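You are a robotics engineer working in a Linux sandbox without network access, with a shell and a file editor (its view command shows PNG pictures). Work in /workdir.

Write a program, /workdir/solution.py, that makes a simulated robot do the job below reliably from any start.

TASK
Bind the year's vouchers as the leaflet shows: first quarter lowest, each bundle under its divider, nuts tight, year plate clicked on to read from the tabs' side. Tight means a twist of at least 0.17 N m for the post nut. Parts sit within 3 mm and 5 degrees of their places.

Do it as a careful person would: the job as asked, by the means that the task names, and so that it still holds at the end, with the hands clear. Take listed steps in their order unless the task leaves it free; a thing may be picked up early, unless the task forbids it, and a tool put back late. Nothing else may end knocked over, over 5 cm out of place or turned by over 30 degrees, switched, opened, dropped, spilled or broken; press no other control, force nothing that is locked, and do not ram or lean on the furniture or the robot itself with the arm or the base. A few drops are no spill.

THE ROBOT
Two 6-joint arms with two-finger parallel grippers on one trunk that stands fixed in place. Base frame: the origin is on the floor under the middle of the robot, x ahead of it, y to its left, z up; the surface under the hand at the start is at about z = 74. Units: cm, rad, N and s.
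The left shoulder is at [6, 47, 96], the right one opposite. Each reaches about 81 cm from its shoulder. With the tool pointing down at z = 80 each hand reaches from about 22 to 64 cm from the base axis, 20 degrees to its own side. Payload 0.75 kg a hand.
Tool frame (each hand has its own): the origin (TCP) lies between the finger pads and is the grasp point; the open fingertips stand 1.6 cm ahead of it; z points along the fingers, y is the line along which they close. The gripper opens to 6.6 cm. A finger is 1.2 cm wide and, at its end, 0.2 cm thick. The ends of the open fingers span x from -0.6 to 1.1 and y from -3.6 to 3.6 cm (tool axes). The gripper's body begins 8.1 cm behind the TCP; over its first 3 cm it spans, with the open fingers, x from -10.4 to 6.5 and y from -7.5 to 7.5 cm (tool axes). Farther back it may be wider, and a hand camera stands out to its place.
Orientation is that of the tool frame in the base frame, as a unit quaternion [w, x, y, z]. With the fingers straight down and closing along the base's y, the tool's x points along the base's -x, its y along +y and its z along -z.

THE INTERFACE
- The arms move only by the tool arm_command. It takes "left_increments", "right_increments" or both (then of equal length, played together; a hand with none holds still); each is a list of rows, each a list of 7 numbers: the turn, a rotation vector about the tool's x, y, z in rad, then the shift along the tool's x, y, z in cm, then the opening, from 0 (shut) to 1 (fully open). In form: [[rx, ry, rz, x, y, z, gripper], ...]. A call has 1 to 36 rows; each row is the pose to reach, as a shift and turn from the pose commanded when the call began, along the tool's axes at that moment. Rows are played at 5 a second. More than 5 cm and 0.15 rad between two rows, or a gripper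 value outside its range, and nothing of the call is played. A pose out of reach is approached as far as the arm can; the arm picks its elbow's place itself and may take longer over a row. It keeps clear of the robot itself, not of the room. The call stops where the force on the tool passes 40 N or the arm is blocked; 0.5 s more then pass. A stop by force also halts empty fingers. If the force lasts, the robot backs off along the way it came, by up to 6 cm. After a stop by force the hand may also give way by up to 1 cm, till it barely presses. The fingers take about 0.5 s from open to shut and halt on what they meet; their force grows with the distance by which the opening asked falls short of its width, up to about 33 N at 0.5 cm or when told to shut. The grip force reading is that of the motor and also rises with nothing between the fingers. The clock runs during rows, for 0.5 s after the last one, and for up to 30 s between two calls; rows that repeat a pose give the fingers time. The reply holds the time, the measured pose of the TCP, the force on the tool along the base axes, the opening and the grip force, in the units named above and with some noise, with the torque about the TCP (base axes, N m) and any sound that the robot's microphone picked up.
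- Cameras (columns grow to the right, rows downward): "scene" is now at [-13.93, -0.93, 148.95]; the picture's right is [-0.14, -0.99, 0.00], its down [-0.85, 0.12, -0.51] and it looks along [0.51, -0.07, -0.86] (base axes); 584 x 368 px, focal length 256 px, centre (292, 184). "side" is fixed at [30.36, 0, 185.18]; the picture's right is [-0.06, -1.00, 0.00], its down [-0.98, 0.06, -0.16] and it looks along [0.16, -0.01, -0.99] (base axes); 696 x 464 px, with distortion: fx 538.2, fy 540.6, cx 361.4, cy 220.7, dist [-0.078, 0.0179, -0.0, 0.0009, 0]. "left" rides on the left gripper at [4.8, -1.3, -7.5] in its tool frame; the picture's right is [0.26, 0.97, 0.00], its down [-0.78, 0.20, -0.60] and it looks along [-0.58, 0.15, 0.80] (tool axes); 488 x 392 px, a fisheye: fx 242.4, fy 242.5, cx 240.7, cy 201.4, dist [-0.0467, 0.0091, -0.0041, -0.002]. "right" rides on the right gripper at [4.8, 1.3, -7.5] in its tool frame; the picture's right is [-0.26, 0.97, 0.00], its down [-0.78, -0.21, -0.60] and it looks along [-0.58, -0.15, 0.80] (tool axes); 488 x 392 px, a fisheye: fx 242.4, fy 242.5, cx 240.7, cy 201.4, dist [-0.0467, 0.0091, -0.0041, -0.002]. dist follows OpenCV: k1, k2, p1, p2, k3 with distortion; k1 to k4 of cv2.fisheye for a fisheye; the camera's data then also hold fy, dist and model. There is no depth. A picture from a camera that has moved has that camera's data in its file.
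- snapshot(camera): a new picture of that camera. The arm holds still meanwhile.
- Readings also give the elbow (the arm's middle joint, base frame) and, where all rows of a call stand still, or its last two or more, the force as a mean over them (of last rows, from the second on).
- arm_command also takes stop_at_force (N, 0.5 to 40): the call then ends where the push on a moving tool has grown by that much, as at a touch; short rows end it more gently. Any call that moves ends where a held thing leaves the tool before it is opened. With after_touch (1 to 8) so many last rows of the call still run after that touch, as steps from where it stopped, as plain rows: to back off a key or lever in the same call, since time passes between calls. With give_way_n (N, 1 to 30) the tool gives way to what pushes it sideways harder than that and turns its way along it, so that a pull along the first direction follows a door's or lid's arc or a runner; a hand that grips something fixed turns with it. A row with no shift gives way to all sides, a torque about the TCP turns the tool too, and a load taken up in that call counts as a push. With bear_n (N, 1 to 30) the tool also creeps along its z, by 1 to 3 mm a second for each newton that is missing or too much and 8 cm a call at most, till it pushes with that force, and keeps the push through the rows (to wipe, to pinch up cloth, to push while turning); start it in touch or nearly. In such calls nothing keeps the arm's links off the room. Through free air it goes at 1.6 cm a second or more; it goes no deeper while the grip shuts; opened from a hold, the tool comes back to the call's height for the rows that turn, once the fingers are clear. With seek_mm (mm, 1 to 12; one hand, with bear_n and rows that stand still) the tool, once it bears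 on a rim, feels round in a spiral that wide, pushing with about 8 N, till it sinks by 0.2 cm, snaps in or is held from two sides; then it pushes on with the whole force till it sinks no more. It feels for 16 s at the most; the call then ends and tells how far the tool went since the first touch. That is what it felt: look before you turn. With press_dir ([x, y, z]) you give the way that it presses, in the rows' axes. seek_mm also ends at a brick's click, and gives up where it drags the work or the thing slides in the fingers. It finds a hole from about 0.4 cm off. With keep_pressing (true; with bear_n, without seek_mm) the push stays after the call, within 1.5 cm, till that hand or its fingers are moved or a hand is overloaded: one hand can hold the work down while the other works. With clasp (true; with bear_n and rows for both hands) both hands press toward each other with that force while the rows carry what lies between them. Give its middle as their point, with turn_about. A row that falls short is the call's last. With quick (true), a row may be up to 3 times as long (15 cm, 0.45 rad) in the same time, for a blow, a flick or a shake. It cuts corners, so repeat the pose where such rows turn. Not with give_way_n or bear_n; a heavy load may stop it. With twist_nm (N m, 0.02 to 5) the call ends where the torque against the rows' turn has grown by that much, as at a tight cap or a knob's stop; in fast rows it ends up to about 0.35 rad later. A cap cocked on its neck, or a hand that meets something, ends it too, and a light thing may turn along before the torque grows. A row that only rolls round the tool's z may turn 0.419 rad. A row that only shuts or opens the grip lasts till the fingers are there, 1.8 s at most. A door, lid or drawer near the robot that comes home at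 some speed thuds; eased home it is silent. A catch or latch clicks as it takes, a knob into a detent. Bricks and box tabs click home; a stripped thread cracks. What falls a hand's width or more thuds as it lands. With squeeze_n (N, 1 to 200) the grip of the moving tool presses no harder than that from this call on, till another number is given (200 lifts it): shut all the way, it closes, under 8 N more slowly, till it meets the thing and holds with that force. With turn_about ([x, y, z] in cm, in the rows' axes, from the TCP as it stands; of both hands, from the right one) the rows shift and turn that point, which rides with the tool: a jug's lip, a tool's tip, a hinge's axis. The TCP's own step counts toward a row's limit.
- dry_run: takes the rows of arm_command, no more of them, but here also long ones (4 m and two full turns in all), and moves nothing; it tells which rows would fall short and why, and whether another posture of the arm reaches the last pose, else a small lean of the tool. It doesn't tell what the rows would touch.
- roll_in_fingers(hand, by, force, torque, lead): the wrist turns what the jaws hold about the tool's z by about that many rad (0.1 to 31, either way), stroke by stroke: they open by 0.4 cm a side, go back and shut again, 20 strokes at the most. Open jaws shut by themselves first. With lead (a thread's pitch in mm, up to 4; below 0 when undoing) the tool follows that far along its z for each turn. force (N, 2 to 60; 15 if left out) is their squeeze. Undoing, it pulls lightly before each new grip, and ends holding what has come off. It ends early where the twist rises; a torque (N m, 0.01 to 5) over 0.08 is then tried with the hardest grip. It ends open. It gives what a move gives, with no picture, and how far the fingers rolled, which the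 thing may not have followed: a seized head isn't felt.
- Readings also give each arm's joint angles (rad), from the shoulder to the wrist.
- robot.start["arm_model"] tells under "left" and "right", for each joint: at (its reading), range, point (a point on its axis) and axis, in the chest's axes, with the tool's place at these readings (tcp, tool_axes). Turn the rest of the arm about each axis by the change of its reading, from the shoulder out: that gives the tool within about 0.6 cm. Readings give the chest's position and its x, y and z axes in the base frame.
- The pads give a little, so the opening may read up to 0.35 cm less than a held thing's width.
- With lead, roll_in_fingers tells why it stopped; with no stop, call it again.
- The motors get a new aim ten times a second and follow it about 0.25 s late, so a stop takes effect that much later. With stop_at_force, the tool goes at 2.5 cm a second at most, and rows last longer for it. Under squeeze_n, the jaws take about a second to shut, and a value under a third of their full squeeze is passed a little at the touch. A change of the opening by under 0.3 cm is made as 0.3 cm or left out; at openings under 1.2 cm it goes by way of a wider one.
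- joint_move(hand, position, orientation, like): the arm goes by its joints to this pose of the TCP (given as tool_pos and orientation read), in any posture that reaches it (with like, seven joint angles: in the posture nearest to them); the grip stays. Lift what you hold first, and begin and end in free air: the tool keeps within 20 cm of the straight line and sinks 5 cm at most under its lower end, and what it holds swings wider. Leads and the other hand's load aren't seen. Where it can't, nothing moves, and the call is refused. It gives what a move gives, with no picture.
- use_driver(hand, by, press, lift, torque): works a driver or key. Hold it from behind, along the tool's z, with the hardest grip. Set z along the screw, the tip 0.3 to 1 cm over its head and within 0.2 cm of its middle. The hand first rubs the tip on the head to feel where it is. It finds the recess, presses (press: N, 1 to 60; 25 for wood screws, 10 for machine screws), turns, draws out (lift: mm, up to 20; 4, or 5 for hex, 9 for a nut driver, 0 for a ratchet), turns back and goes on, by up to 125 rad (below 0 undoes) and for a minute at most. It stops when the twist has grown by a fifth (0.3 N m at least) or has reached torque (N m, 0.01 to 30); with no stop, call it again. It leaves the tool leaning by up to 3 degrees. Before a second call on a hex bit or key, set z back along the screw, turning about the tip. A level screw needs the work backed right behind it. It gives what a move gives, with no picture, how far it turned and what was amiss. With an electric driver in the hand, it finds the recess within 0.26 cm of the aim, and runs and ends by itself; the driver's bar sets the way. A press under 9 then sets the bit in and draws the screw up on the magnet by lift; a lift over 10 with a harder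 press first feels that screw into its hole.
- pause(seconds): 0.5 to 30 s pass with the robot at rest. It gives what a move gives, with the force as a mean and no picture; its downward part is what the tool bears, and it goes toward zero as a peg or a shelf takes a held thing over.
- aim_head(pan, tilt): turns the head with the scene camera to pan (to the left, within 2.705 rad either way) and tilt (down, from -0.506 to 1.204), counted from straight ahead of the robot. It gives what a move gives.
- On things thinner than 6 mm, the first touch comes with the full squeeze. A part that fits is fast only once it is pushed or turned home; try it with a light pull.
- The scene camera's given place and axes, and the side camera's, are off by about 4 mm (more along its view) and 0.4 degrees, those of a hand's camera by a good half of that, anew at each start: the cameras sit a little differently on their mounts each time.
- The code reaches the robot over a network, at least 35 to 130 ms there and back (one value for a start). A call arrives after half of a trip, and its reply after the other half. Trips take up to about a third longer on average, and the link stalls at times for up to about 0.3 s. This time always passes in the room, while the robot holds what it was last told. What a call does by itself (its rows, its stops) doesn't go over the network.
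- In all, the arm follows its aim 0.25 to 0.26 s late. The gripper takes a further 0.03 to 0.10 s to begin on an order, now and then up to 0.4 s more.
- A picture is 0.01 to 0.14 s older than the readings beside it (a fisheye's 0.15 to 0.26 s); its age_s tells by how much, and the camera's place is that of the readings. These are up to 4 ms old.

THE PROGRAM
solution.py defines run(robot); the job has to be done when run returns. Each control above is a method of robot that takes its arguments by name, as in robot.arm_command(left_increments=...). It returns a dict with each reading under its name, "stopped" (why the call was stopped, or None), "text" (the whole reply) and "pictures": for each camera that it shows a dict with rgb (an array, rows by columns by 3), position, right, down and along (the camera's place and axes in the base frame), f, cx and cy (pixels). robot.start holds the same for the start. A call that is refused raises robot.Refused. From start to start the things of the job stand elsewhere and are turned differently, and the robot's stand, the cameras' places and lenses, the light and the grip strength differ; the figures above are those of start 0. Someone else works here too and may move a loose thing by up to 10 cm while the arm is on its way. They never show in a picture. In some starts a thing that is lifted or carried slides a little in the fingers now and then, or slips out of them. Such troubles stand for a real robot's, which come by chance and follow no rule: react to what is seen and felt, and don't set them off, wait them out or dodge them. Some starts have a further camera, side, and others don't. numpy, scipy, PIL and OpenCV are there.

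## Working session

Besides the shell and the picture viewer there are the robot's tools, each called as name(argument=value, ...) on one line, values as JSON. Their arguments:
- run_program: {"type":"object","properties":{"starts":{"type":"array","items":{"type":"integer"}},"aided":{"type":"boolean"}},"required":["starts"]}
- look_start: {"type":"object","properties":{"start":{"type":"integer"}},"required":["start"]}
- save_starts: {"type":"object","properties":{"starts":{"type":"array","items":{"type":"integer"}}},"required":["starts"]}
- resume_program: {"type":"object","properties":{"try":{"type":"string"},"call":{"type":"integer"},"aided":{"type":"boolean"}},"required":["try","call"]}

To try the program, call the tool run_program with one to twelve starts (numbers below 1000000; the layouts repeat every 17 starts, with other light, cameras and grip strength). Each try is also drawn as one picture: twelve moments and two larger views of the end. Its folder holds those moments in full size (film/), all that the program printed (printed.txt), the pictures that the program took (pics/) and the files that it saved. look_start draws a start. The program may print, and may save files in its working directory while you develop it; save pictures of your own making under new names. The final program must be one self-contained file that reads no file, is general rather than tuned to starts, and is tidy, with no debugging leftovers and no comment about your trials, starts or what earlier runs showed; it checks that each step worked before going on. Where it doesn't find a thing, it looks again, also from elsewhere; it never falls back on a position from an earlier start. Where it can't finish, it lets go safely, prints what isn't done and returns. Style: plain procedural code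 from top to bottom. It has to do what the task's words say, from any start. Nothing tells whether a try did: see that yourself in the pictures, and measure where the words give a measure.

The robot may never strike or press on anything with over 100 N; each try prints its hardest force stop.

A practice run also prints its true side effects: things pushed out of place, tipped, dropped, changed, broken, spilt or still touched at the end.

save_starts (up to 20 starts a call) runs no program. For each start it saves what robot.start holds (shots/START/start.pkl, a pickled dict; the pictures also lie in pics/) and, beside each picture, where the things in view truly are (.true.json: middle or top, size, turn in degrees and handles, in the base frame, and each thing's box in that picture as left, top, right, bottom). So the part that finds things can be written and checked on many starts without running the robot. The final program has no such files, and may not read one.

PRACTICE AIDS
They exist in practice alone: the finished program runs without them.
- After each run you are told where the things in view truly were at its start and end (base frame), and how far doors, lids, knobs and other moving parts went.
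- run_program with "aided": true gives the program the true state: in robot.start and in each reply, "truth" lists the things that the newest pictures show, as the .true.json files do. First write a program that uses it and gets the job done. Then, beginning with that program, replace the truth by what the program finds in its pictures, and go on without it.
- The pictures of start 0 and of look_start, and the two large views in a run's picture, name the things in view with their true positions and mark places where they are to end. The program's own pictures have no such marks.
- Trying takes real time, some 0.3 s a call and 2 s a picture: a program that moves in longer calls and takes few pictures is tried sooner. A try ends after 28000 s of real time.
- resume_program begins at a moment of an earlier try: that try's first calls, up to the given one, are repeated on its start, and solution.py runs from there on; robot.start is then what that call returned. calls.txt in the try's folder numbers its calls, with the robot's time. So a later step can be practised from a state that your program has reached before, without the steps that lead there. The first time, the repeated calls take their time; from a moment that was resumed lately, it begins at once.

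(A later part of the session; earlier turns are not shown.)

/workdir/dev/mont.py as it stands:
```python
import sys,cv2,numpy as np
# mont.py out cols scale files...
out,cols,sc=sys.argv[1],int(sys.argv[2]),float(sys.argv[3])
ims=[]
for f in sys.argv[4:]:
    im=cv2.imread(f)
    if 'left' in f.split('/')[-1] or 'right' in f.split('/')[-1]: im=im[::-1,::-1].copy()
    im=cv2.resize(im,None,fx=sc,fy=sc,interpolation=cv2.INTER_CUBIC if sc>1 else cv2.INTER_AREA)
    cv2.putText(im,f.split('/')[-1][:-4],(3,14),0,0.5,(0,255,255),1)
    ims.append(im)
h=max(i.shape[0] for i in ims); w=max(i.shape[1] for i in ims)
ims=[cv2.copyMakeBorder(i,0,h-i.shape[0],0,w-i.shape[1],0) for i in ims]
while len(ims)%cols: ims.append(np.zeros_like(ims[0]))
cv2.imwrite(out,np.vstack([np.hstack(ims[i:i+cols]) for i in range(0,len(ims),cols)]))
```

View /workdir/pics/a.png

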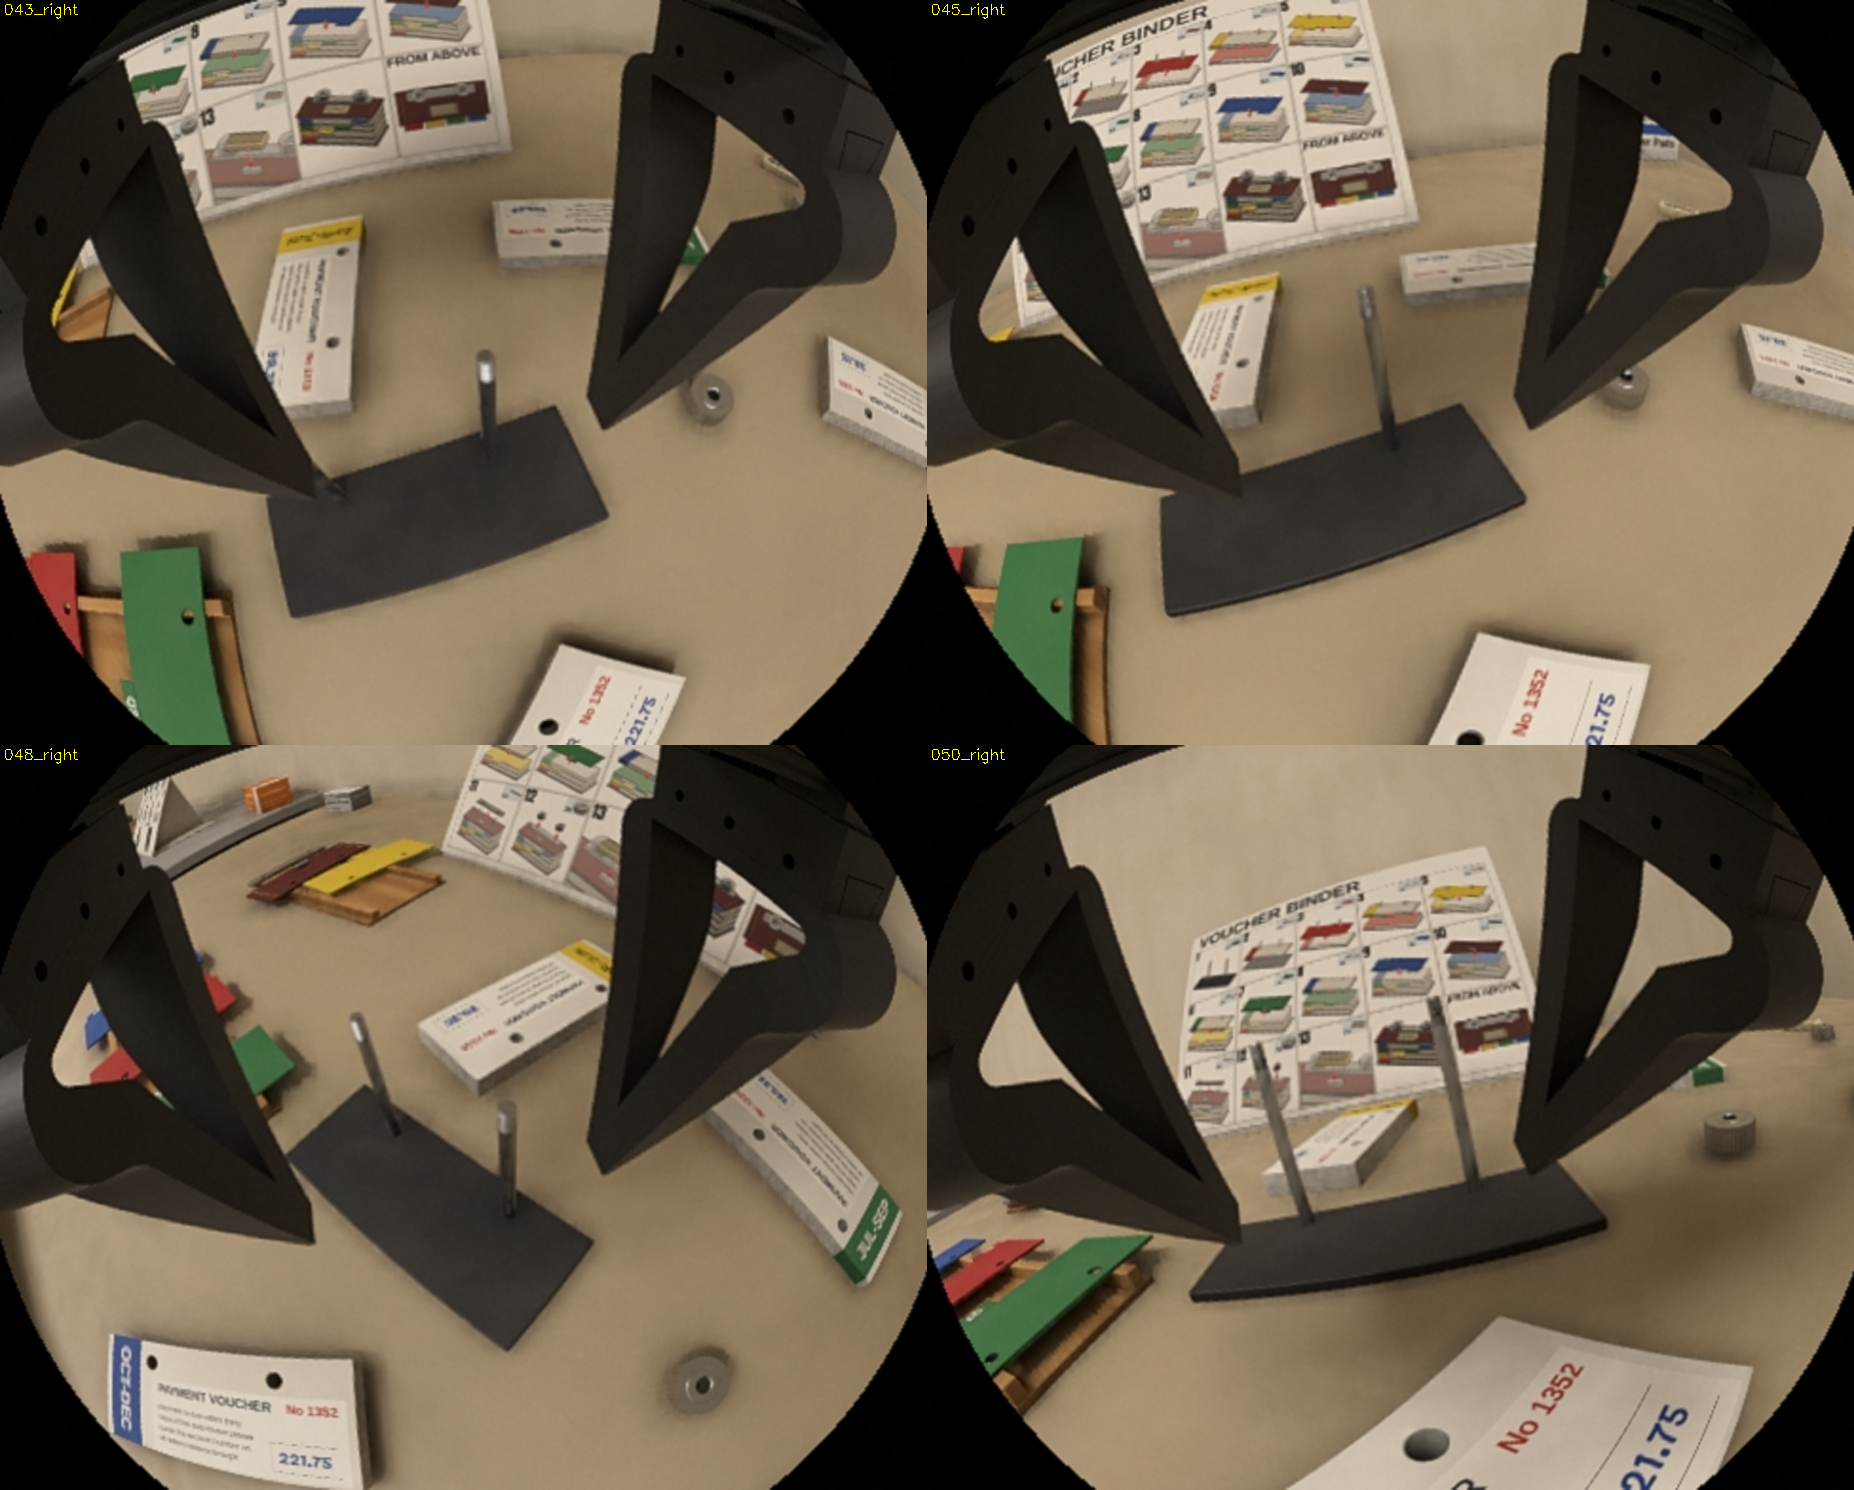

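View /workdir/pics/b.png

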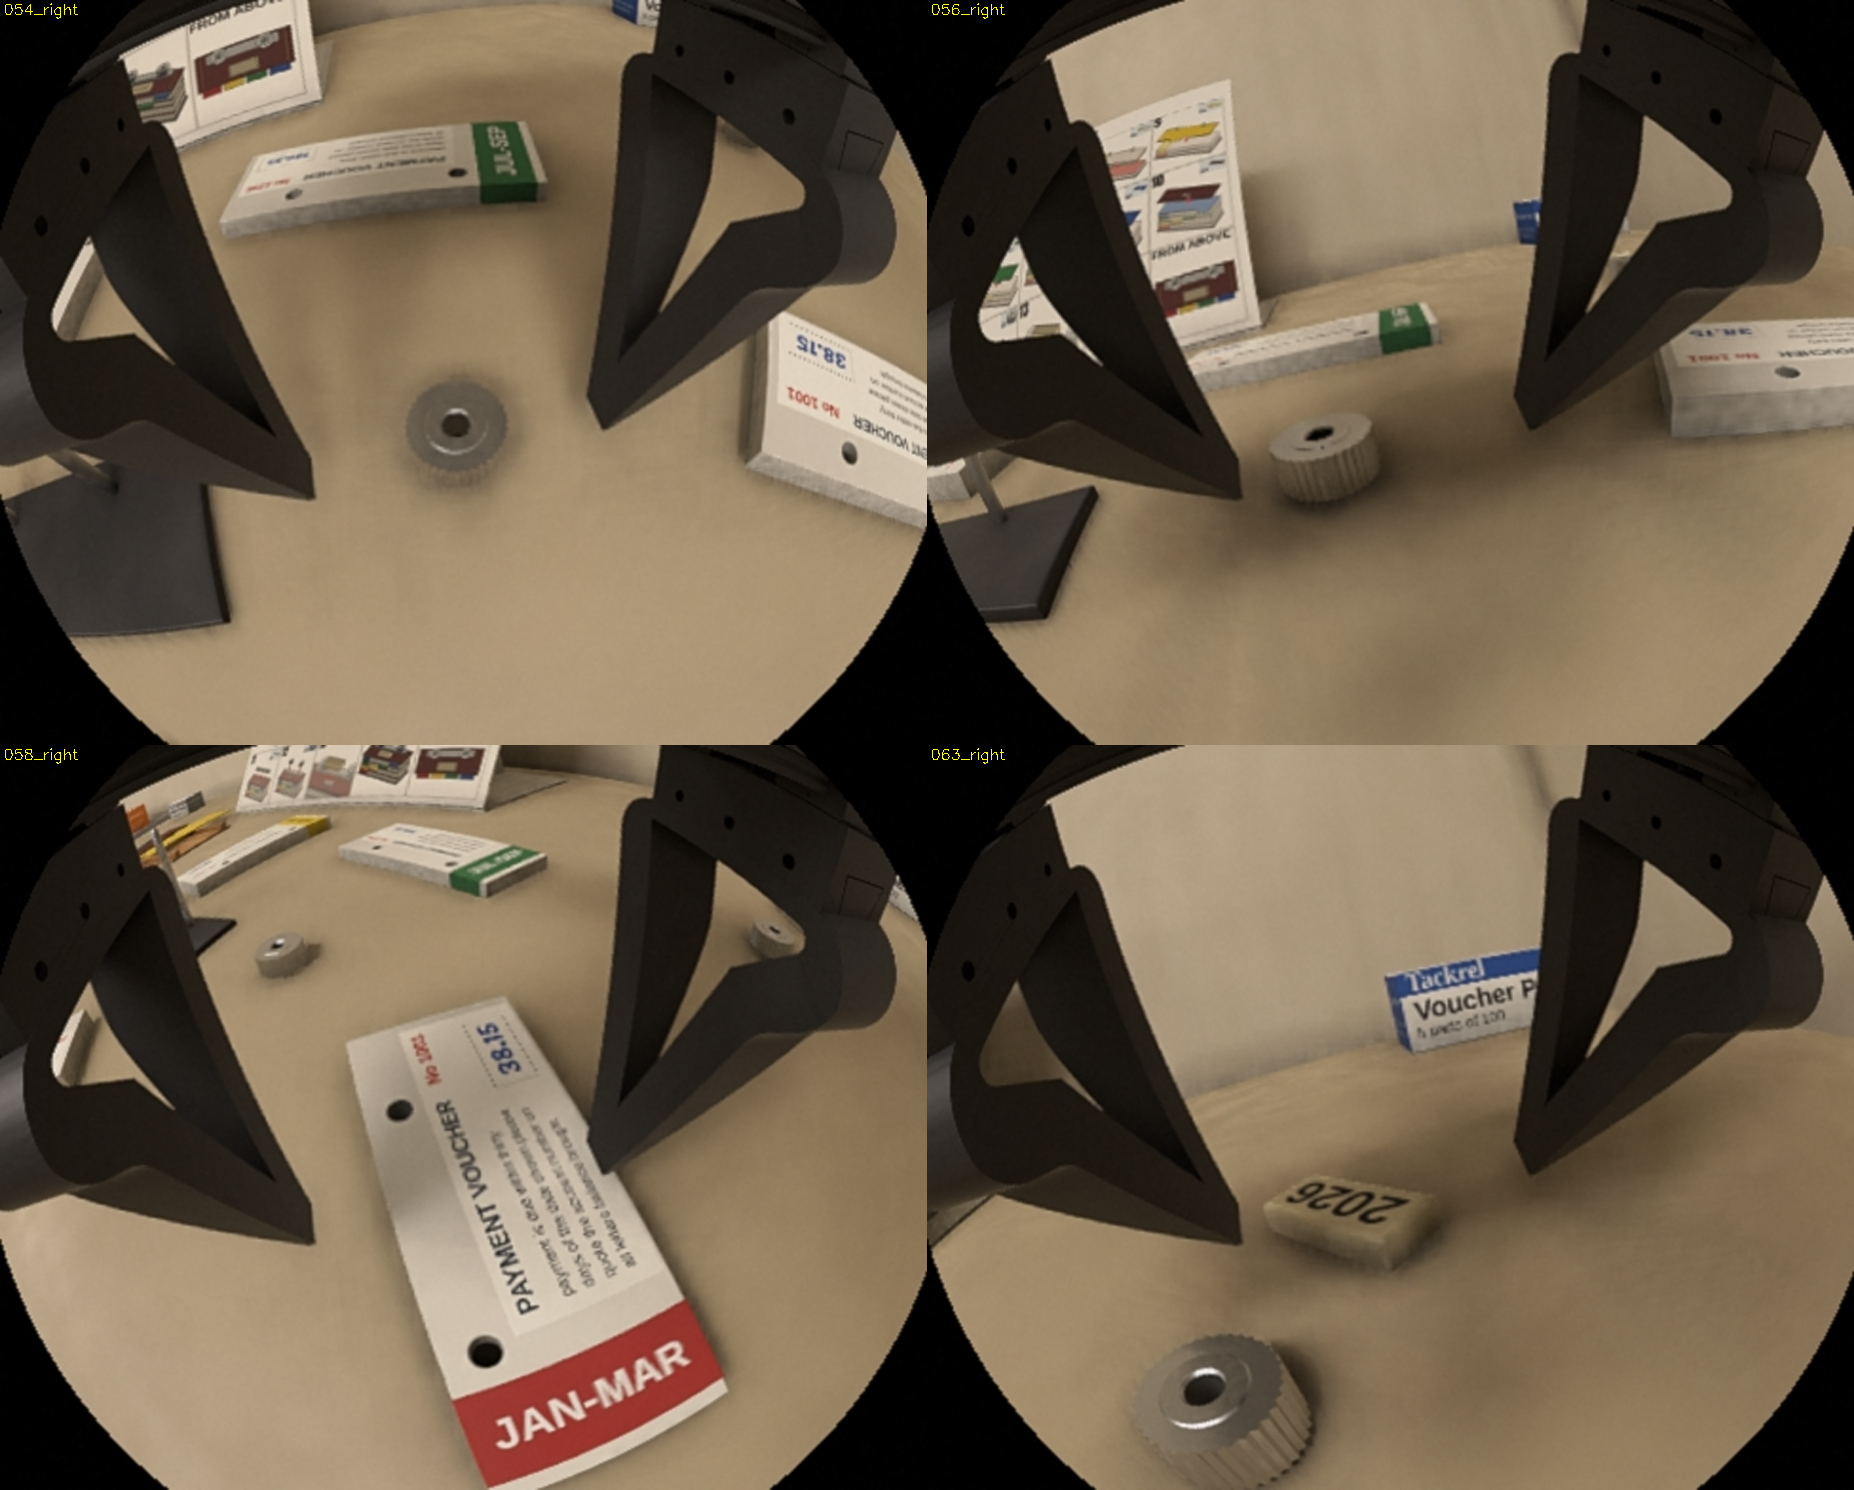

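```bash
cd /workdir
cat > dev/x_base.py <<'E'
import numpy as np, cv2, pickle, time
from scipy.spatial.transform import Rotation as Rot
np.set_printoptions(precision=2,suppress=True,linewidth=200)
def pose(r,h):
    q=r[h+'_orientation']
    return np.array(r[h+'_tool_pos'],float),Rot.from_quat([q[1],q[2],q[3],q[0]]).as_matrix()
def down(yaw=0,pitch=0):
    return Rot.from_euler('z',yaw,degrees=True).as_matrix()@Rot.from_euler('y',-pitch,degrees=True).as_matrix()@np.diag([-1.,1,-1])
S={}; LOG=[]
def init(robot):
    S['robot']=robot; S['r']=robot.start
    for h in ('left','right'):
        S[h]=list(pose(robot.start,h))+[1.0]
def save(): pickle.dump(LOG,open('log.pkl','wb'))
def snap(c,tag=''):
    r=S['robot'].snapshot(camera=c)
    LOG.append(dict(kind='pic',cam=c,tag=tag,pic=r['pictures'][c],r=S['r'],truth=r.get('truth')))
def move(h,p,R=None,g=None,step=3.0,hold=1,tag='',quiet=True,**kw):
    p0,R0,g0=S[h]
    p=np.array(p,float); R=R0 if R is None else R; g=g0 if g is None else g
    rv=Rot.from_matrix(R0.T@R).as_rotvec(); d=R0.T@(p-p0)
    n=int(max(1,np.ceil(np.linalg.norm(d)/step),np.ceil(np.linalg.norm(rv)/0.13)))
    rows=[list(rv*(i+1)/n)+list(d*(i+1)/n)+[g] for i in range(n)]
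    rows+= [rows[-1]]*hold
    r=getattr(S['robot'],'arm_command')(**{h+'_increments':[[float(v) for v in x] for x in rows]},**kw)
    S[h]=[p,R,g]; S['r']=r
    pm,Rm=pose(r,h)
    LOG.append(dict(kind='move',h=h,p=p,R=R,g=g,r=r,tag=tag))
    if r['stopped']: S[h]=[pm,Rm,g]
    if not quiet or r['stopped']: print(h,'t',r['time'],'cmd',p,'err',pm-p,np.degrees(Rot.from_matrix(Rm@R.T).as_rotvec()),'F',r[h+'_force'],'gap',r[h+'_finger_gap'],r['stopped'])
    return r
E
cat dev/x_base.py > solution.py; cat >> solution.py <<'E'
def run(robot):
    init(robot)
    t0=time.time()
    move('left',[30,35,98],down())
    c=np.array([42,-37.5,81.])
    move('right',[42,-38,90],down(47))
    R=down(47)
    move('right',c,R); snap('right','c')
    for ax in range(3):
        for s in (1,-1):
            d=np.zeros(3); d[ax]=s*(3 if ax<2 or s>0 else 2)
            move('right',c+d,R); snap('right','off')
            move('right',c,R); snap('right','back')
    for ax in range(3):
        for s in (1,-1):
            d=np.zeros(3); d[ax]=s*0.2
            move('right',c,Rot.from_rotvec(d).as_matrix()@R); snap('right','roff')
            move('right',c,R); snap('right','rback')
    for yaw in (-60,-10,100,150,200):
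        move('right',c+[0,0,2],down(yaw)); snap('right','yaw')
    move('right',c+[0,0,2],down(100))
    move('right',c+[0,0,2],down(47,30)); snap('right','pitch')
    move('right',c+[0,0,2],down(47,-20)); snap('right','pitch')
    move('right',c,R)
    for g in (0.8,0.6,0.4,0.2,0.0,0.5,1.0):
        move('right',c,R,g,hold=4); snap('right','grip')
    for ax in range(3):
        for k in list(range(0,10))+list(range(10,-10,-1))+list(range(-10,1)):
            d=np.zeros(3); d[ax]=k*0.2
            move('right',c+d+[0,0,1],R,hold=0,tag='st%d'%ax)
    move('right',[40,-20,92],down())
    for p,R in (([34,-10,82],down(-42)),([34,-10,82],down(20)),([34,-10,82],down(90)),([42,-10,87],down(0)),([46,-10,86],down(60)),([46,-10,86],down(-60))):
        move('right',p,R); snap('right','blue')
    save()
    print(time.time()-t0)
E
```

```text
(no output)
```

run_program(starts=[0,17], aided=true)

```text
start 0: the program ran to its end; ended at 184 s after 218 calls; force stops 0; side effects: none; picture: runs/005_start0/film.png
truly, at the start (base frame, cm): binder back middle [48.3, -9.2, 78.1], turned -88.0 degrees; red voucher bundle middle [42.3, -38.3, 74.5], turned 47.0 degrees; first quarter divider middle [42.8, 15.8, 75.3], turned 177.0 degrees; yellow voucher bundle middle [61.9, -5.7, 74.7], turned 169.0 degrees; second quarter divider middle [64.9, 11.1, 75.3], turned -178.0 degrees; green voucher bundle middle [62.1, -24.5, 74.5], turned 75.0 degrees; third quarter divider middle [42.2, 5.7, 75.3], turned 177.0 degrees; blue voucher bundle middle [34.0, -10.1, 74.6], turned -42.0 degrees; fourth quarter divider middle [43.4, 26.0, 75.3], turned 177.0 degrees; binder cover middle [64.7, 20.5, 75.6], turned -178.0 degrees; clamp bar middle [64.5,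 27.7, 75.4], turned -178.0 degrees; post nut middle [60.9, -45.7, 74.6], turned -90.0 degrees; post nut middle [48.8, -23.9, 74.6], turned -176.0 degrees; year plate middle [66.5, -48.6, 74.4], turned 35.0 degrees; long card rest middle [42.7, 15.3, 74.6], turned -93.0 degrees; short card rest middle [64.8, 17.5, 74.6], turned -88.0 degrees
truly, at the end (base frame, cm): binder back middle [48.3, -9.2, 78.1], turned -88.0 degrees; red voucher bundle middle [42.3, -38.3, 74.5], turned 47.0 degrees; first quarter divider middle [42.8, 15.8, 75.3], turned 177.0 degrees; yellow voucher bundle middle [61.9, -5.7, 74.7], turned 169.0 degrees; second quarter divider middle [64.9, 11.1, 75.3], turned -178.0 degrees; green voucher bundle middle [62.1, -24.5, 74.5], turned 75.0 degrees; third quarter divider middle [42.2, 5.7, 75.3], turned 177.0 degrees; blue voucher bundle middle [34.0, -10.1, 74.6], turned -42.0 degrees; fourth quarter divider middle [43.4, 26.0, 75.3], turned 177.0 degrees; binder cover middle [64.7, 20.5, 75.6], turned -178.0 degrees; clamp bar middle [64.5, 27.7, 75.4], turned -178.0 degrees; post nut middle [60.9, -45.7, 74.6], turned -90.0 degrees; post nut middle [48.8, -23.9, 74.6], turned -176.0 degrees; year plate middle [66.5, -48.6, 74.4], turned 35.0 degrees; long card rest middle [42.7, 15.3, 74.6], turned -93.0 degrees; short card rest middle [64.8, 17.5, 74.6], turned -88.0 degrees
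124.41250276565552

start 17: the program ran to its end; ended at 191 s after 218 calls; force stops 0; side effects: none; picture: runs/005_start17/film.png
truly, at the start (base frame, cm): binder back middle [48.3, -9.2, 78.1], turned -88.0 degrees; red voucher bundle middle [42.3, -38.3, 74.5], turned 47.0 degrees; first quarter divider middle [42.8, 15.8, 75.3], turned 177.0 degrees; yellow voucher bundle middle [61.9, -5.7, 74.7], turned 169.0 degrees; second quarter divider middle [64.9, 11.1, 75.3], turned -178.0 degrees; green voucher bundle middle [62.1, -24.5, 74.5], turned 75.0 degrees; third quarter divider middle [42.2, 5.7, 75.3], turned 177.0 degrees; blue voucher bundle middle [34.0, -10.1, 74.6], turned -42.0 degrees; fourth quarter divider middle [43.4, 26.0, 75.3], turned 177.0 degrees; binder cover middle [64.7, 20.5, 75.6], turned -178.0 degrees; clamp bar middle [64.5, 27.7, 75.4], turned -178.0 degrees; post nut middle [60.9, -45.7, 74.6], turned -90.0 degrees; post nut middle [48.8, -23.9, 74.6], turned -176.0 degrees; year plate middle [66.5, -48.6, 74.4], turned 35.0 degrees; long card rest middle [42.7, 15.3, 74.6], turned -93.0 degrees; short card rest middle [64.8, 17.5, 74.6], turned -88.0 degrees
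truly, at the end (base frame, cm): binder back middle [48.3, -9.2, 78.1], turned -88.0 degrees; red voucher bundle middle [42.3, -38.3, 74.5], turned 47.0 degrees; first quarter divider middle [42.8, 15.8, 75.3], turned 177.0 degrees; yellow voucher bundle middle [61.9, -5.7, 74.7], turned 169.0 degrees; second quarter divider middle [64.9, 11.1, 75.3], turned -178.0 degrees; green voucher bundle middle [62.1, -24.5, 74.5], turned 75.0 degrees; third quarter divider middle [42.2, 5.7, 75.3], turned 177.0 degrees; blue voucher bundle middle [34.0, -10.1, 74.6], turned -42.0 degrees; fourth quarter divider middle [43.4, 26.0, 75.3], turned 177.0 degrees; binder cover middle [64.7, 20.5, 75.6], turned -178.0 degrees; clamp bar middle [64.5, 27.7, 75.4], turned -178.0 degrees; post nut middle [60.9, -45.7, 74.6], turned -90.0 degrees; post nut middle [48.8, -23.9, 74.6], turned -176.0 degrees; year plate middle [66.5, -48.6, 74.4], turned 35.0 degrees; long card rest middle [42.7, 15.3, 74.6], turned -93.0 degrees; short card rest middle [64.8, 17.5, 74.6], turned -88.0 degrees
125.97523427009583
```

```bash
ls /workdir/runs /workdir/runs/*17 | head -30
```

```text
/workdir/runs:
002_start1
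003_start0
004_start0
005_start0
005_start17

/workdir/runs/005_start17:
calls.txt
film
film.png
log.pkl
pics
printed.txt
solution.py
```

```bash
cd /workdir; cat > dev/kin.py <<'E'
import numpy as np
from scipy.spatial.transform import Rotation as Rot
L1,OFF,L2,L3=30.59,0.1957,30.0,19.97
def rx(a): c,s=np.cos(a),np.sin(a); return np.array([[1,0,0],[0,c,-s],[0,s,c]])
def ry(a): c,s=np.cos(a),np.sin(a); return np.array([[c,0,s],[0,1,0],[-s,0,c]])
def rz(a): c,s=np.cos(a),np.sin(a); return np.array([[c,-s,0],[s,c,0],[0,0,1]])
SG={'left':np.array([-1,1,1,-1,1,-1.]),'right':np.ones(6)}
def fk(h,q):
    q=np.array(q)*SG[h]
    Rw=rz(q[0])
    p=np.array([6,47 if h=='left' else -47,96.])+Rw@(ry(q[1]+OFF)@[0,0,L1]+ry(q[1]+q[2])@[0,0,L2])
    R=Rw@ry(q[1]+q[2])@rz(q[3])@ry(q[4])@rz(q[5])
    return p+R[:,2]*L3,R
def ik(h,p,R):
    w=p-R[:,2]*L3-[6,47 if h=='left' else -47,96.]
    q0=np.arctan2(w[1],w[0]); r=np.hypot(w[0],w[1]); d=np.linalg.norm(w)
    b=np.arccos(np.clip((d*d-L1*L1-L2*L2)/(2*L1*L2),-1,1))
    q1=np.arctan2(r,w[2])-np.arctan2(L2*np.sin(b),L1+L2*np.cos(b))-OFF
    q2=b+OFF
    M=(rz(q0)@ry(q1+q2)).T@R
    q4=np.arccos(M[2,2]); q3=np.arctan2(M[1,2],M[0,2]); q5=np.arctan2(M[2,1],-M[2,0])
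    return np.array([q0,q1,q2,q3,q4,q5])*SG[h]
def J(r,h): return np.delete(np.array(r[h+'_joint angles']),2)
def pose(r,h):
    q=r[h+'_orientation']
    return np.array(r[h+'_tool_pos'],float),Rot.from_quat([q[1],q[2],q[3],q[0]]).as_matrix()
E
cat > dev/a1.py <<'E'
import pickle,sys
from kin import *
np.set_printoptions(precision=2,suppress=True,linewidth=200)
L=pickle.load(open('../runs/005_start0/log.pkl','rb'))
M=[l for l in L if l['kind']=='move']
for l in M[:3]+M[-3:]:
    h=l['h'];p,R=pose(l['r'],h);q=J(l['r'],h);pf,Rf=fk(h,q)
    print(h,pf-p,np.degrees(Rot.from_matrix(Rf@R.T).as_rotvec()),1000*(ik(h,p,R)-q))
for l in M[2:]:
    h=l['h'];p,R=pose(l['r'],h);q=J(l['r'],h)
    if l['tag'] in('st1',): continue
    print(l['tag'],l['p'],p-l['p'],'q',np.round(1000*q).astype(int),'e',np.round(1000*(ik(h,l['p'],l['R'])-q)).astype(int),l['r'][h+'_force'])
E
cd dev; python3 a1.py | awk 'NR<=48 || (NR>=53 && NR%2==0)'
```

```text
left [-0.03 -0.03 -0.03] [-0.01  0.15 -0.15] [-0.51 -1.3   0.25 -1.27 -1.2   2.43]
right [-0.01  0.03 -0.03] [-0.11  0.11  0.18] [-1.56 -1.6   1.3   1.55 -2.03  0.86]
right [-0.03 -0.01 -0.04] [-0.1   0.02  0.12] [-0.82 -0.35 -1.02  2.19  0.65 -0.18]
right [-0.01 -0.05  0.02] [-0.02  0.02 -0.06] [ 0.57  1.37 -2.02 -0.    0.09 -0.4 ]
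right [-0.01 -0.06 -0.02] [-0.15  0.11 -0.09] [ 0.48 -1.4   1.88  0.73 -3.62 -1.15]
right [-0.02 -0.01  0.05] [ 0.08 -0.    0.04] [ 0.32  2.69 -3.55 -1.07  1.79  1.15]
 [ 42.  -37.5  81. ] [0.41 0.26 0.32] q [ 260  353 1986    5  796 -562] e [-2  0 14 -5 -7  0] [0.8, -0.2, 1.5]
 [ 45.  -37.5  81. ] [-0.16  0.31  0.13] q [ 244  417 1880    9  843 -581] e [-5  6 -4 -9  0  0] [-3.0, -0.3, -0.5]
 [ 42.  -37.5  81. ] [-0.01  0.05 -0.39] q [ 255  368 1990   10  798 -571] e [  3 -15  10 -10  -9   9] [4.8, 0.6, -1.1]
 [ 39.  -37.5  81. ] [ 0.07 -0.02 -0.25] q [ 276  297 2108   10  747 -552] e [  4 -13  10 -10  -8  12] [3.6, 1.1, -2.0]
 [ 42.  -37.5  81. ] [-0.18  0.26  0.12] q [ 262  346 2005   10  789 -565] e [ -4   7  -5 -10   0   3] [-3.9, -1.0, 0.7]
 [ 42.  -34.5  81. ] [-0.13  0.02  0.14] q [ 332  367 1970   10  803 -492] e [  2   7  -7 -10   2   6] [-3.5, -1.8, 0.3]
 [ 42.  -37.5  81. ] [-0.1   0.31 -0.33] q [ 262  365 1993   10  796 -565] e [ -4 -12   7 -10  -7   3] [3.1, 1.4, -0.9]
 [ 42.  -40.5  81. ] [-0.05  0.32 -0.47] q [ 183  354 2018   12  782 -642] e [ -4 -17   9 -12  -5   0] [5.0, 1.5, -1.5]
 [ 42.  -37.5  81. ] [-0.26  0.08 -0.24] q [ 257  354 2005   10  787 -571] e [  1  -1  -5 -10   2   9] [-1.9, -0.8, 0.0]
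 [ 42.  -37.5  84. ] [-0.48  0.05 -0.78] q [ 258  300 1988   10  871 -571] e [  0 -15 -10 -10   7   9] [0.4, 0.2, -2.3]
 [ 42.  -37.5  81. ] [0.13 0.22 0.4 ] q [ 258  344 1997   10  794 -567] e [  0   9   3 -10  -5   5] [0.2, 0.5, 2.8]
 [ 42.  -37.5  79. ] [0.21 0.21 0.38] q [ 258  393 2005   10  735 -567] e [  0   8   4 -10  -4   5] [0.3, -0.2, 2.1]
 [ 42.  -37.5  81. ] [-0.4   0.1  -0.82] q [ 258  372 2005   10  782 -567] e [  0 -19  -5 -10   7   5] [0.1, 0.7, -4.0]
 [ 42.  -37.5  81. ] [-0.1   0.34 -0.46] q [ 159  361 2026  298  763 -885] e [ -7 -18  10  -7 -10   5] [5.2, 1.3, -2.5]
 [ 42.  -37.5  81. ] [-0.32  0.07 -0.39] q [ 255  361 2004   19  791 -579] e [  3  -8  -4 -19  -2  17] [-1.0, -0.5, -1.6]
 [ 42.  -37.5  81. ] [-0.11  0.08  0.09] q [ 356  382 1960 -234  878 -304] e [ 2  9 -9 -9  7  4] [-2.3, -1.7, 0.8]
 [ 42.  -37.5  81. ] [-0.19  0.23 -0.44] q [ 262  368 1993    5  798 -560] e [ -4 -15   7  -5  -9  -2] [4.0, 1.6, -2.0]
 [ 42.  -37.5  81. ] [-0.14  0.28  0.04] q [ 237  450 1840   61 1045 -620] e [-4  5 -4 -8  1  2] [-3.8, -1.0, 0.4]
 [ 42.  -37.5  81. ] [-0.12  0.2  -0.44] q [ 258  368 1993   16  796 -572] e [  0 -15   7 -16  -7  10] [4.6, -0.1, -2.9]
 [ 42.  -37.5  81. ] [-0.11  0.2  -0.39] q [ 288  286 2149  -89  531 -457] e [  0 -13   8 -24  -9  18] [4.0, 1.6, -3.1]
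 [ 42.  -37.5  81. ] [-0.2   0.3   0.03] q [ 264  349 2004    9  789 -565] e [-6  4 -4 -9  0  3] [-4.6, -0.6, -0.4]
 [ 42.  -37.5  81. ] [-0.15  0.28  0.03] q [ 262  349 2004   12  789 -770] e [ -4   4  -4 -12   0   8] [-1.2, 0.5, 0.8]
 [ 42.  -37.5  81. ] [-0.15  0.14  0.04] q [ 260  349 2004    9  789 -567] e [-2  4 -4 -9  0  5] [-0.8, -0.7, 0.1]
 [ 42.  -37.5  81. ] [-0.17  0.18  0.04] q [ 260  349 2004   12  791 -374] e [ -2   4  -4 -12  -2  12] [-0.4, -0.4, 0.9]
 [ 42.  -37.5  81. ] [-0.16  0.18  0.04] q [ 258  349 2004   12  791 -571] e [  0   4  -4 -12  -2   9] [-1.4, -0.8, -0.5]
 [ 42.  -37.5  83. ] [-0.32  0.15 -0.62] q [ 260  321 1988   12  848 1295] e [ -2 -14  -1 -12   0  10] [2.3, 0.9, -2.7]
 [ 42.  -37.5  83. ] [-0.22  0.21 -0.53] q [ 258  321 1986   16  848  424] e [  0 -14   1 -16   0   9] [-0.3, -0.4, -2.3]
 [ 42.  -37.5  83. ] [-0.19  0.16 -0.48] q [  258   319  1986    10   850 -1492] e [  0 -12   1 -10  -2   5] [2.2, -0.1, -2.4]
 [ 42.  -37.5  83. ] [-0.18  0.14 -0.45] q [  258   319  1984    10   850 -2361] e [  0 -12   3 -10  -2   1] [0.9, 0.4, -1.2]
 [ 42.  -37.5  83. ] [-0.15  0.3  -0.43] q [  269   319  1984    -3   846 -3056] e [ -11  -12    3    3    2 6107] [2.6, 0.9, -2.1]
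 [ 42.  -37.5  83. ] [-0.18  0.39 -0.37] q [  272   318  1984    -9   848 -1321] e [ -14  -11    3    9    0 -166] [1.5, 0.1, -0.7]
 [ 42.  -37.5  83. ] [-0.08  0.58 -0.37] q [  138   178  2346  1000   304 -1459] e [ -63    8  -29   -7  113 -167] [3.4, 0.6, -1.5]
 [ 42.  -37.5  83. ] [-0.18  0.25  0.09] q [ 330  490 1716 -124 1271 -274] e [  12   -7   17  -43  -29 -125] [-3.5, -2.0, -0.4]
 [ 42.  -37.5  81. ] [-0.18  0.42 -0.52] q [ 274  370 1993  -12  796 -387] e [ -16  -17    7   12   -7 -175] [4.4, 1.1, -2.1]
 [ 42.  -37.5  81. ] [-0.19  0.38 -0.51] q [ 272  368 1995   -7  792 -394] e [ -14  -15    5    7   -3 -168] [4.0, 2.0, -1.2]
 [ 42.  -37.5  81. ] [-0.19  0.32 -0.48] q [ 272  368 1995  -10  792 -386] e [ -14  -15    5   10   -3 -176] [2.4, 1.2, -1.8]
 [ 42.  -37.5  81. ] [-0.18  0.29 -0.47] q [ 272  368 1995  -12  792 -386] e [ -14  -15    5   12   -3 -176] [1.7, 0.8, -1.7]
 [ 42.  -37.5  81. ] [-0.22  0.32 -0.45] q [ 272  367 1997   -9  792 -389] e [ -14  -14    3    9   -3 -173] [2.2, 0.3, -2.6]
 [ 42.  -37.5  81. ] [-0.21  0.29 -0.43] q [ 272  365 1997  -10  792 -387] e [ -14  -12    3   10   -3 -175] [2.1, -0.5, -2.7]
 [ 42.  -37.5  81. ] [-0.21  0.29 -0.41] q [ 272  365 1997  -14  792 -386] e [ -14  -12    3   14   -3 -176] [2.2, 0.7, -1.2]
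 [ 42.  -37.5  81. ] [-0.16  0.36 -0.38] q [ 272  365 1998   -9  789 -389] e [ -14  -12    2    9    0 -173] [2.8, 1.4, -2.0]
st0 [ 42.  -37.5  82. ] [-0.36  0.31 -0.48] q [ 272  340 1998   -9  817 -389] e [ -14  -11   -4    9    1 -173] [2.2, 0.8, -2.5]
st0 [ 43.2 -37.5  82. ] [-0.27  0.32  0.18] q [ 264  349 1951   -9  843 -400] e [ -14    9   -6    9   -4 -170] [-3.7, -0.9, 0.9]
st0 [ 43.6 -37.5  82. ] [-0.31  0.27  0.07] q [ 260  360 1937   -9  846 -403] e [ -13    7   -8    9    0 -170] [-4.9, -1.5, 0.7]
st0 [ 44.  -37.5  82. ] [-0.3   0.19  0.04] q [ 255  370 1920   -9  852 -408] e [ -10    7   -8    9    1 -167] [-4.2, -0.9, 0.3]
st0 [ 43.6 -37.5  82. ] [0.09 0.19 0.03] q [ 255  370 1920   -9  852 -408] e [  -8   -3    9    9   -6 -165] [1.7, 0.6, 1.2]
st0 [ 43.2 -37.5  82. ] [ 0.1   0.09 -0.23] q [ 255  370 1932   -9  848 -408] e [  -5  -12   13    9   -9 -162] [2.7, 1.1, -1.0]
st0 [ 42.8 -37.5  82. ] [-0.06  0.13 -0.45] q [ 260  367 1950   -9  843 -401] e [  -7  -19   11    9  -11 -167] [4.7, 1.4, -1.5]
st0 [ 42.4 -37.5  82. ] [-0.06  0.22 -0.52] q [ 265  360 1965   -9  836 -396] e [ -10  -21   13    9  -11 -169] [4.7, 0.6, -1.3]
st0 [ 42.  -37.5  82. ] [-0.09  0.27 -0.53] q [ 269  349 1983   -9  829 -391] e [ -11  -20   11    9  -11 -171] [5.1, 0.6, -2.2]
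st0 [ 41.6 -37.5  82. ] [-0.07  0.35 -0.5 ] q [ 274  340 1997   -9  822 -387] e [ -13  -20   13    9  -10 -173] [4.8, 0.9, -1.8]
st0 [ 41.2 -37.5  82. ] [-0.06  0.42 -0.38] q [ 278  328 2012   -9  817 -384] e [ -14  -18   14    9  -12 -173] [4.6, 1.4, -0.8]
st0 [ 40.8 -37.5  82. ] [-0.08  0.44 -0.48] q [ 283  321 2030   -9  808 -379] e [ -17  -20   12    9   -9 -175] [4.9, 1.0, -0.8]
st0 [ 40.4 -37.5  82. ] [-0.03  0.58 -0.46] q [ 288  314 2040   -9  805 -374] e [ -19  -22   17    9  -12 -177] [3.6, 1.7, -2.3]
st0 [ 40.  -37.5  82. ] [-0.04  0.61 -0.39] q [ 293  302 2058   -9  798 -368] e [ -21  -20   15    9  -12 -180] [2.7, 0.8, -2.9]
st0 [ 40.4 -37.5  82. ] [-0.44  0.62 -0.37] q [ 293  302 2058   -9  798 -368] e [ -24  -10   -1    9   -5 -183] [-1.2, 0.3, -2.4]
st0 [ 40.8 -37.5  82. ] [-0.38  0.71 -0.03] q [ 291  302 2044   -9  803 -370] e [ -25   -1   -2    9   -4 -184] [-3.2, -0.8, -0.3]
st0 [ 41.2 -37.5  82. ] [-0.27  0.64  0.1 ] q [ 286  307 2026   -9  810 -377] e [ -22    3    0    9   -5 -180] [-3.6, -1.0, 0.5]
st0 [ 41.6 -37.5  82. ] [-0.28  0.62  0.06] q [ 281  316 2012   -9  813 -380] e [ -20    4   -2    9   -1 -180] [-4.0, -0.9, 0.3]
st0 [ 42.  -37.5  82. ] [-0.28  0.42  0.07] q [ 274  325 1998   -9  820 -387] e [ -16    4   -4    9   -2 -175] [-3.4, -1.1, -0.3]
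st2 [ 42.  -37.5  82.2] [-0.27  0.25 -0.1 ] q [ 269  326 1995   -9  829 -391] e [ -11   -1   -2    9   -5 -171] [-1.8, 0.1, -0.9]
st2 [ 42.  -37.5  82.6] [-0.38  0.2  -0.5 ] q [ 269  326 1993   -9  838 -391] e [ -11  -10   -3    9   -2 -171] [-0.5, 1.1, -2.2]
st2 [ 42.  -37.5  83. ] [-0.51  0.2  -0.8 ] q [ 271  325 1991   -7  848 -391] e [ -13  -18   -4    7    0 -171] [0.3, -0.5, -2.6]
st2 [ 42.  -37.5  83.4] [-0.57  0.19 -0.74] q [ 271  314 1990   -7  862 -391] e [ -13  -16   -6    7   -2 -171] [0.2, 0.8, -3.0]
st2 [ 42.  -37.5  83.8] [-0.46  0.23 -0.78] q [ 271  309 1984   -7  873 -391] e [ -13  -20   -4    7   -1 -171] [0.1, 0.0, -3.0]
st2 [ 42.  -37.5  83.8] [-0.42  0.26 -0.55] q [ 271  304 1979   -7  881 -389] e [ -13  -15    1    7   -9 -173] [0.7, 0.3, -2.3]
st2 [ 42.  -37.5  83.4] [-0.2   0.35 -0.13] q [ 271  304 1979   -7  871 -389] e [ -13   -6    5    7  -11 -173] [0.4, 0.7, 0.4]
st2 [ 42.  -37.5  83. ] [0.   0.39 0.29] q [ 271  304 1979   -7  860 -389] e [ -13    3    8    7  -12 -173] [0.1, 0.1, 1.0]
st2 [ 42.  -37.5  82.6] [0.19 0.44 0.37] q [ 271  311 1979   -9  845 -389] e [ -13    5   11    9   -9 -173] [0.6, 0.5, 2.6]
st2 [ 42.  -37.5  82.2] [0.2  0.46 0.37] q [ 271  321 1981   -9  834 -389] e [ -13    4   12    9  -10 -173] [-0.1, 0.0, 1.4]
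st2 [ 42.  -37.5  81.8] [0.16 0.44 0.37] q [ 271  328 1986   -9  822 -389] e [ -13    6    9    9   -9 -173] [0.4, -0.4, 1.5]
st2 [ 42.  -37.5  81.4] [0.21 0.46 0.37] q [ 271  339 1986   -9  810 -389] e [ -13    4   12    9   -9 -173] [0.4, 0.8, 1.4]
st2 [ 42.  -37.5  81. ] [0.19 0.45 0.37] q [ 271  349 1988   -9  799 -389] e [ -13    4   12    9  -10 -173] [0.4, 0.5, 1.9]
st2 [ 42.  -37.5  80.6] [0.2  0.43 0.43] q [ 271  356 1991   -9  791 -389] e [ -13    6   11    9  -14 -173] [1.3, 0.9, 1.9]
st2 [ 42.  -37.5  80.2] [0.13 0.42 0.43] q [ 271  363 1997   -9  777 -389] e [ -13    9    7    9  -11 -173] [0.5, -0.1, 1.4]
st2 [ 42.  -37.5  80.2] [0.09 0.43 0.14] q [ 271  372 1998   -9  770 -389] e [ -13    0    6    9   -4 -173] [-0.6, -0.3, 0.2]
st2 [ 42.  -37.5  80.6] [-0.07  0.37 -0.24] q [ 271  372 1998   -9  778 -389] e [ -13  -10    4    9   -1 -173] [-0.2, 0.4, -1.3]
st2 [ 42.  -37.5  81. ] [-0.35  0.32 -0.63] q [ 271  370 1997   -9  794 -389] e [ -13  -17    3    9   -5 -173] [1.1, 0.3, -3.4]
st2 [ 42.  -37.5  81.4] [-0.39  0.28 -0.63] q [ 271  361 1997   -9  805 -389] e [ -13  -18    1    9   -4 -173] [0.7, 0.0, -3.0]
st2 [ 42.  -37.5  81.8] [-0.42  0.27 -0.63] q [ 271  351 1997   -9  817 -389] e [ -13  -17   -2    9   -4 -173] [1.8, -0.2, -3.7]
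 [ 40. -20.  92.] [ 2.55  0.42 -0.38] q [ 648  408 1487  -10 1253  803] e [  23  -79  113   10  -40 -132] [-2.5, -1.1, 0.2]
 [ 34. -10.  82.] [ 4.38  1.01 -0.32] q [ 871  682 1370  -16 1100  686] e [  52 -116  203   16  -98 -112] [-1.7, -1.7, 0.9]
 [ 42. -10.  87.] [ 4.11 -0.04 -0.25] q [ 749  785  997  -14 1372  897] e [  50 -127  226   14 -111  -98] [-5.2, -5.2, -0.8]
 [ 46. -10.  86.] [ 4.09 -0.65 -0.34] q [ 693  923  771  -10 1456 1890] e [  53 -142  259   10 -126  -96] [-2.1, -2.2, 0.3]
```

```bash
cd /workdir/dev; cat > vis.py <<'E'
import numpy as np, cv2
from scipy.spatial.transform import Rotation as Rot
from scipy.ndimage import map_coordinates
from scipy.optimize import least_squares
def T_(R,p):
    T=np.eye(4);T[:3,:3]=R;T[:3,3]=p;return T
def camT(p): 
    R=np.array([p['right'],p['down'],p['along']]).T
    return T_(Rot.from_matrix(R).as_matrix(),p['position'])
def ap(T,X): return np.asarray(X)@T[:3,:3].T+T[:3,3]
def ex(v): return T_(Rot.from_rotvec(v[:3]).as_matrix(),v[3:])
def lg(T): return np.r_[Rot.from_matrix(T[:3,:3]).as_rotvec(),T[:3,3]]
def planar(x,y,z,yaw): return T_(Rot.from_euler('z',yaw).as_matrix(),[x,y,z])
inv=np.linalg.inv
def proj(p,X):
    X=np.asarray(X,float)
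    r=np.hypot(X[...,0],X[...,1])+1e-12
    if p.get('model')=='fisheye':
        t=np.arctan2(r,X[...,2]);k=p['dist'];t2=t*t
        s=t*(1+t2*(k[0]+t2*(k[1]+t2*(k[2]+t2*k[3]))))/r
        x,y=X[...,0]*s,X[...,1]*s
    else:
        x,y=X[...,0]/X[...,2],X[...,1]/X[...,2]
        if 'dist' in p:
            k=p['dist'];r2=x*x+y*y;s=1+r2*(k[0]+r2*(k[1]+r2*k[4]))
            x,y=x*s+2*k[2]*x*y+k[3]*(r2+2*x*x),y*s+k[2]*(r2+2*y*y)+2*k[3]*x*y
    return np.stack([p['f']*x+p['cx'],p.get('fy',p['f'])*y+p['cy']],-1)
def rect(p,Tco,xr,yr,s,z=0):
    xs=np.arange(xr[0],xr[1],1/s);ys=np.arange(yr[1],yr[0],-1/s)
    X,Y=np.meshgrid(xs,ys)
    uv=proj(p,ap(Tco,np.stack([X,Y,0*X+z],-1))).astype(np.float32)
    return cv2.remap(p['rgb'],uv[...,0],uv[...,1],cv2.INTER_CUBIC)
def poly(P,n=0.3,z=0):
    P=np.array(P,float);X=[];D=[]
    for a,b in zip(P,np.roll(P,-1,0)):
        l=np.linalg.norm(b-a);k=max(1,int(l/n))
        for t in (np.arange(k)+.5)/k: X.append([*(a+(b-a)*t),z]);D.append([*((b-a)/l),0])
    return np.array(X),np.array(D)
def box(w,h): return [(-w/2,-h/2),(w/2,-h/2),(w/2,h/2),(-w/2,h/2)]
def draw(im,p,T,X,c=(0,255,0),sc=1):
    for u in proj(p,ap(T,X)): cv2.circle(im,tuple(np.round((u+.5)*sc-.5).astype(int)),1 if sc>1 else 0,c,-1)
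def sv(name,ims,cols=None):
    cols=cols or len(ims)
    ims=list(ims)
    h=max(i.shape[0] for i in ims); w=max(i.shape[1] for i in ims)
    ims=[cv2.copyMakeBorder(np.ascontiguousarray(i),0,h-i.shape[0],0,w-i.shape[1],0) for i in ims]
    while len(ims)%cols: ims.append(np.zeros_like(ims[0]))
    cv2.imwrite('/workdir/pics/'+name+'.png',np.vstack([np.hstack(ims[i:i+cols]) for i in range(0,len(ims),cols)])[...,::-1])
E
cat > a2.py <<'E'
import pickle
from vis import *
ims=[]
for s in (0,17):
    L=[l for l in pickle.load(open(f'../runs/005_start{s}/log.pkl','rb')) if l['kind']=='pic']
    O=planar(42.3,-38.3,75.1,np.radians(47))
    for i in (0,25,27,29):
        p=L[i]['pic'];im=p['rgb'].copy()
        draw(im,p,inv(camT(p))@O,poly(box(14,5.7))[0])
        ims.append(im)
sv('a',ims,4)
E
python3 a2.py
```

```text
(no output)
```

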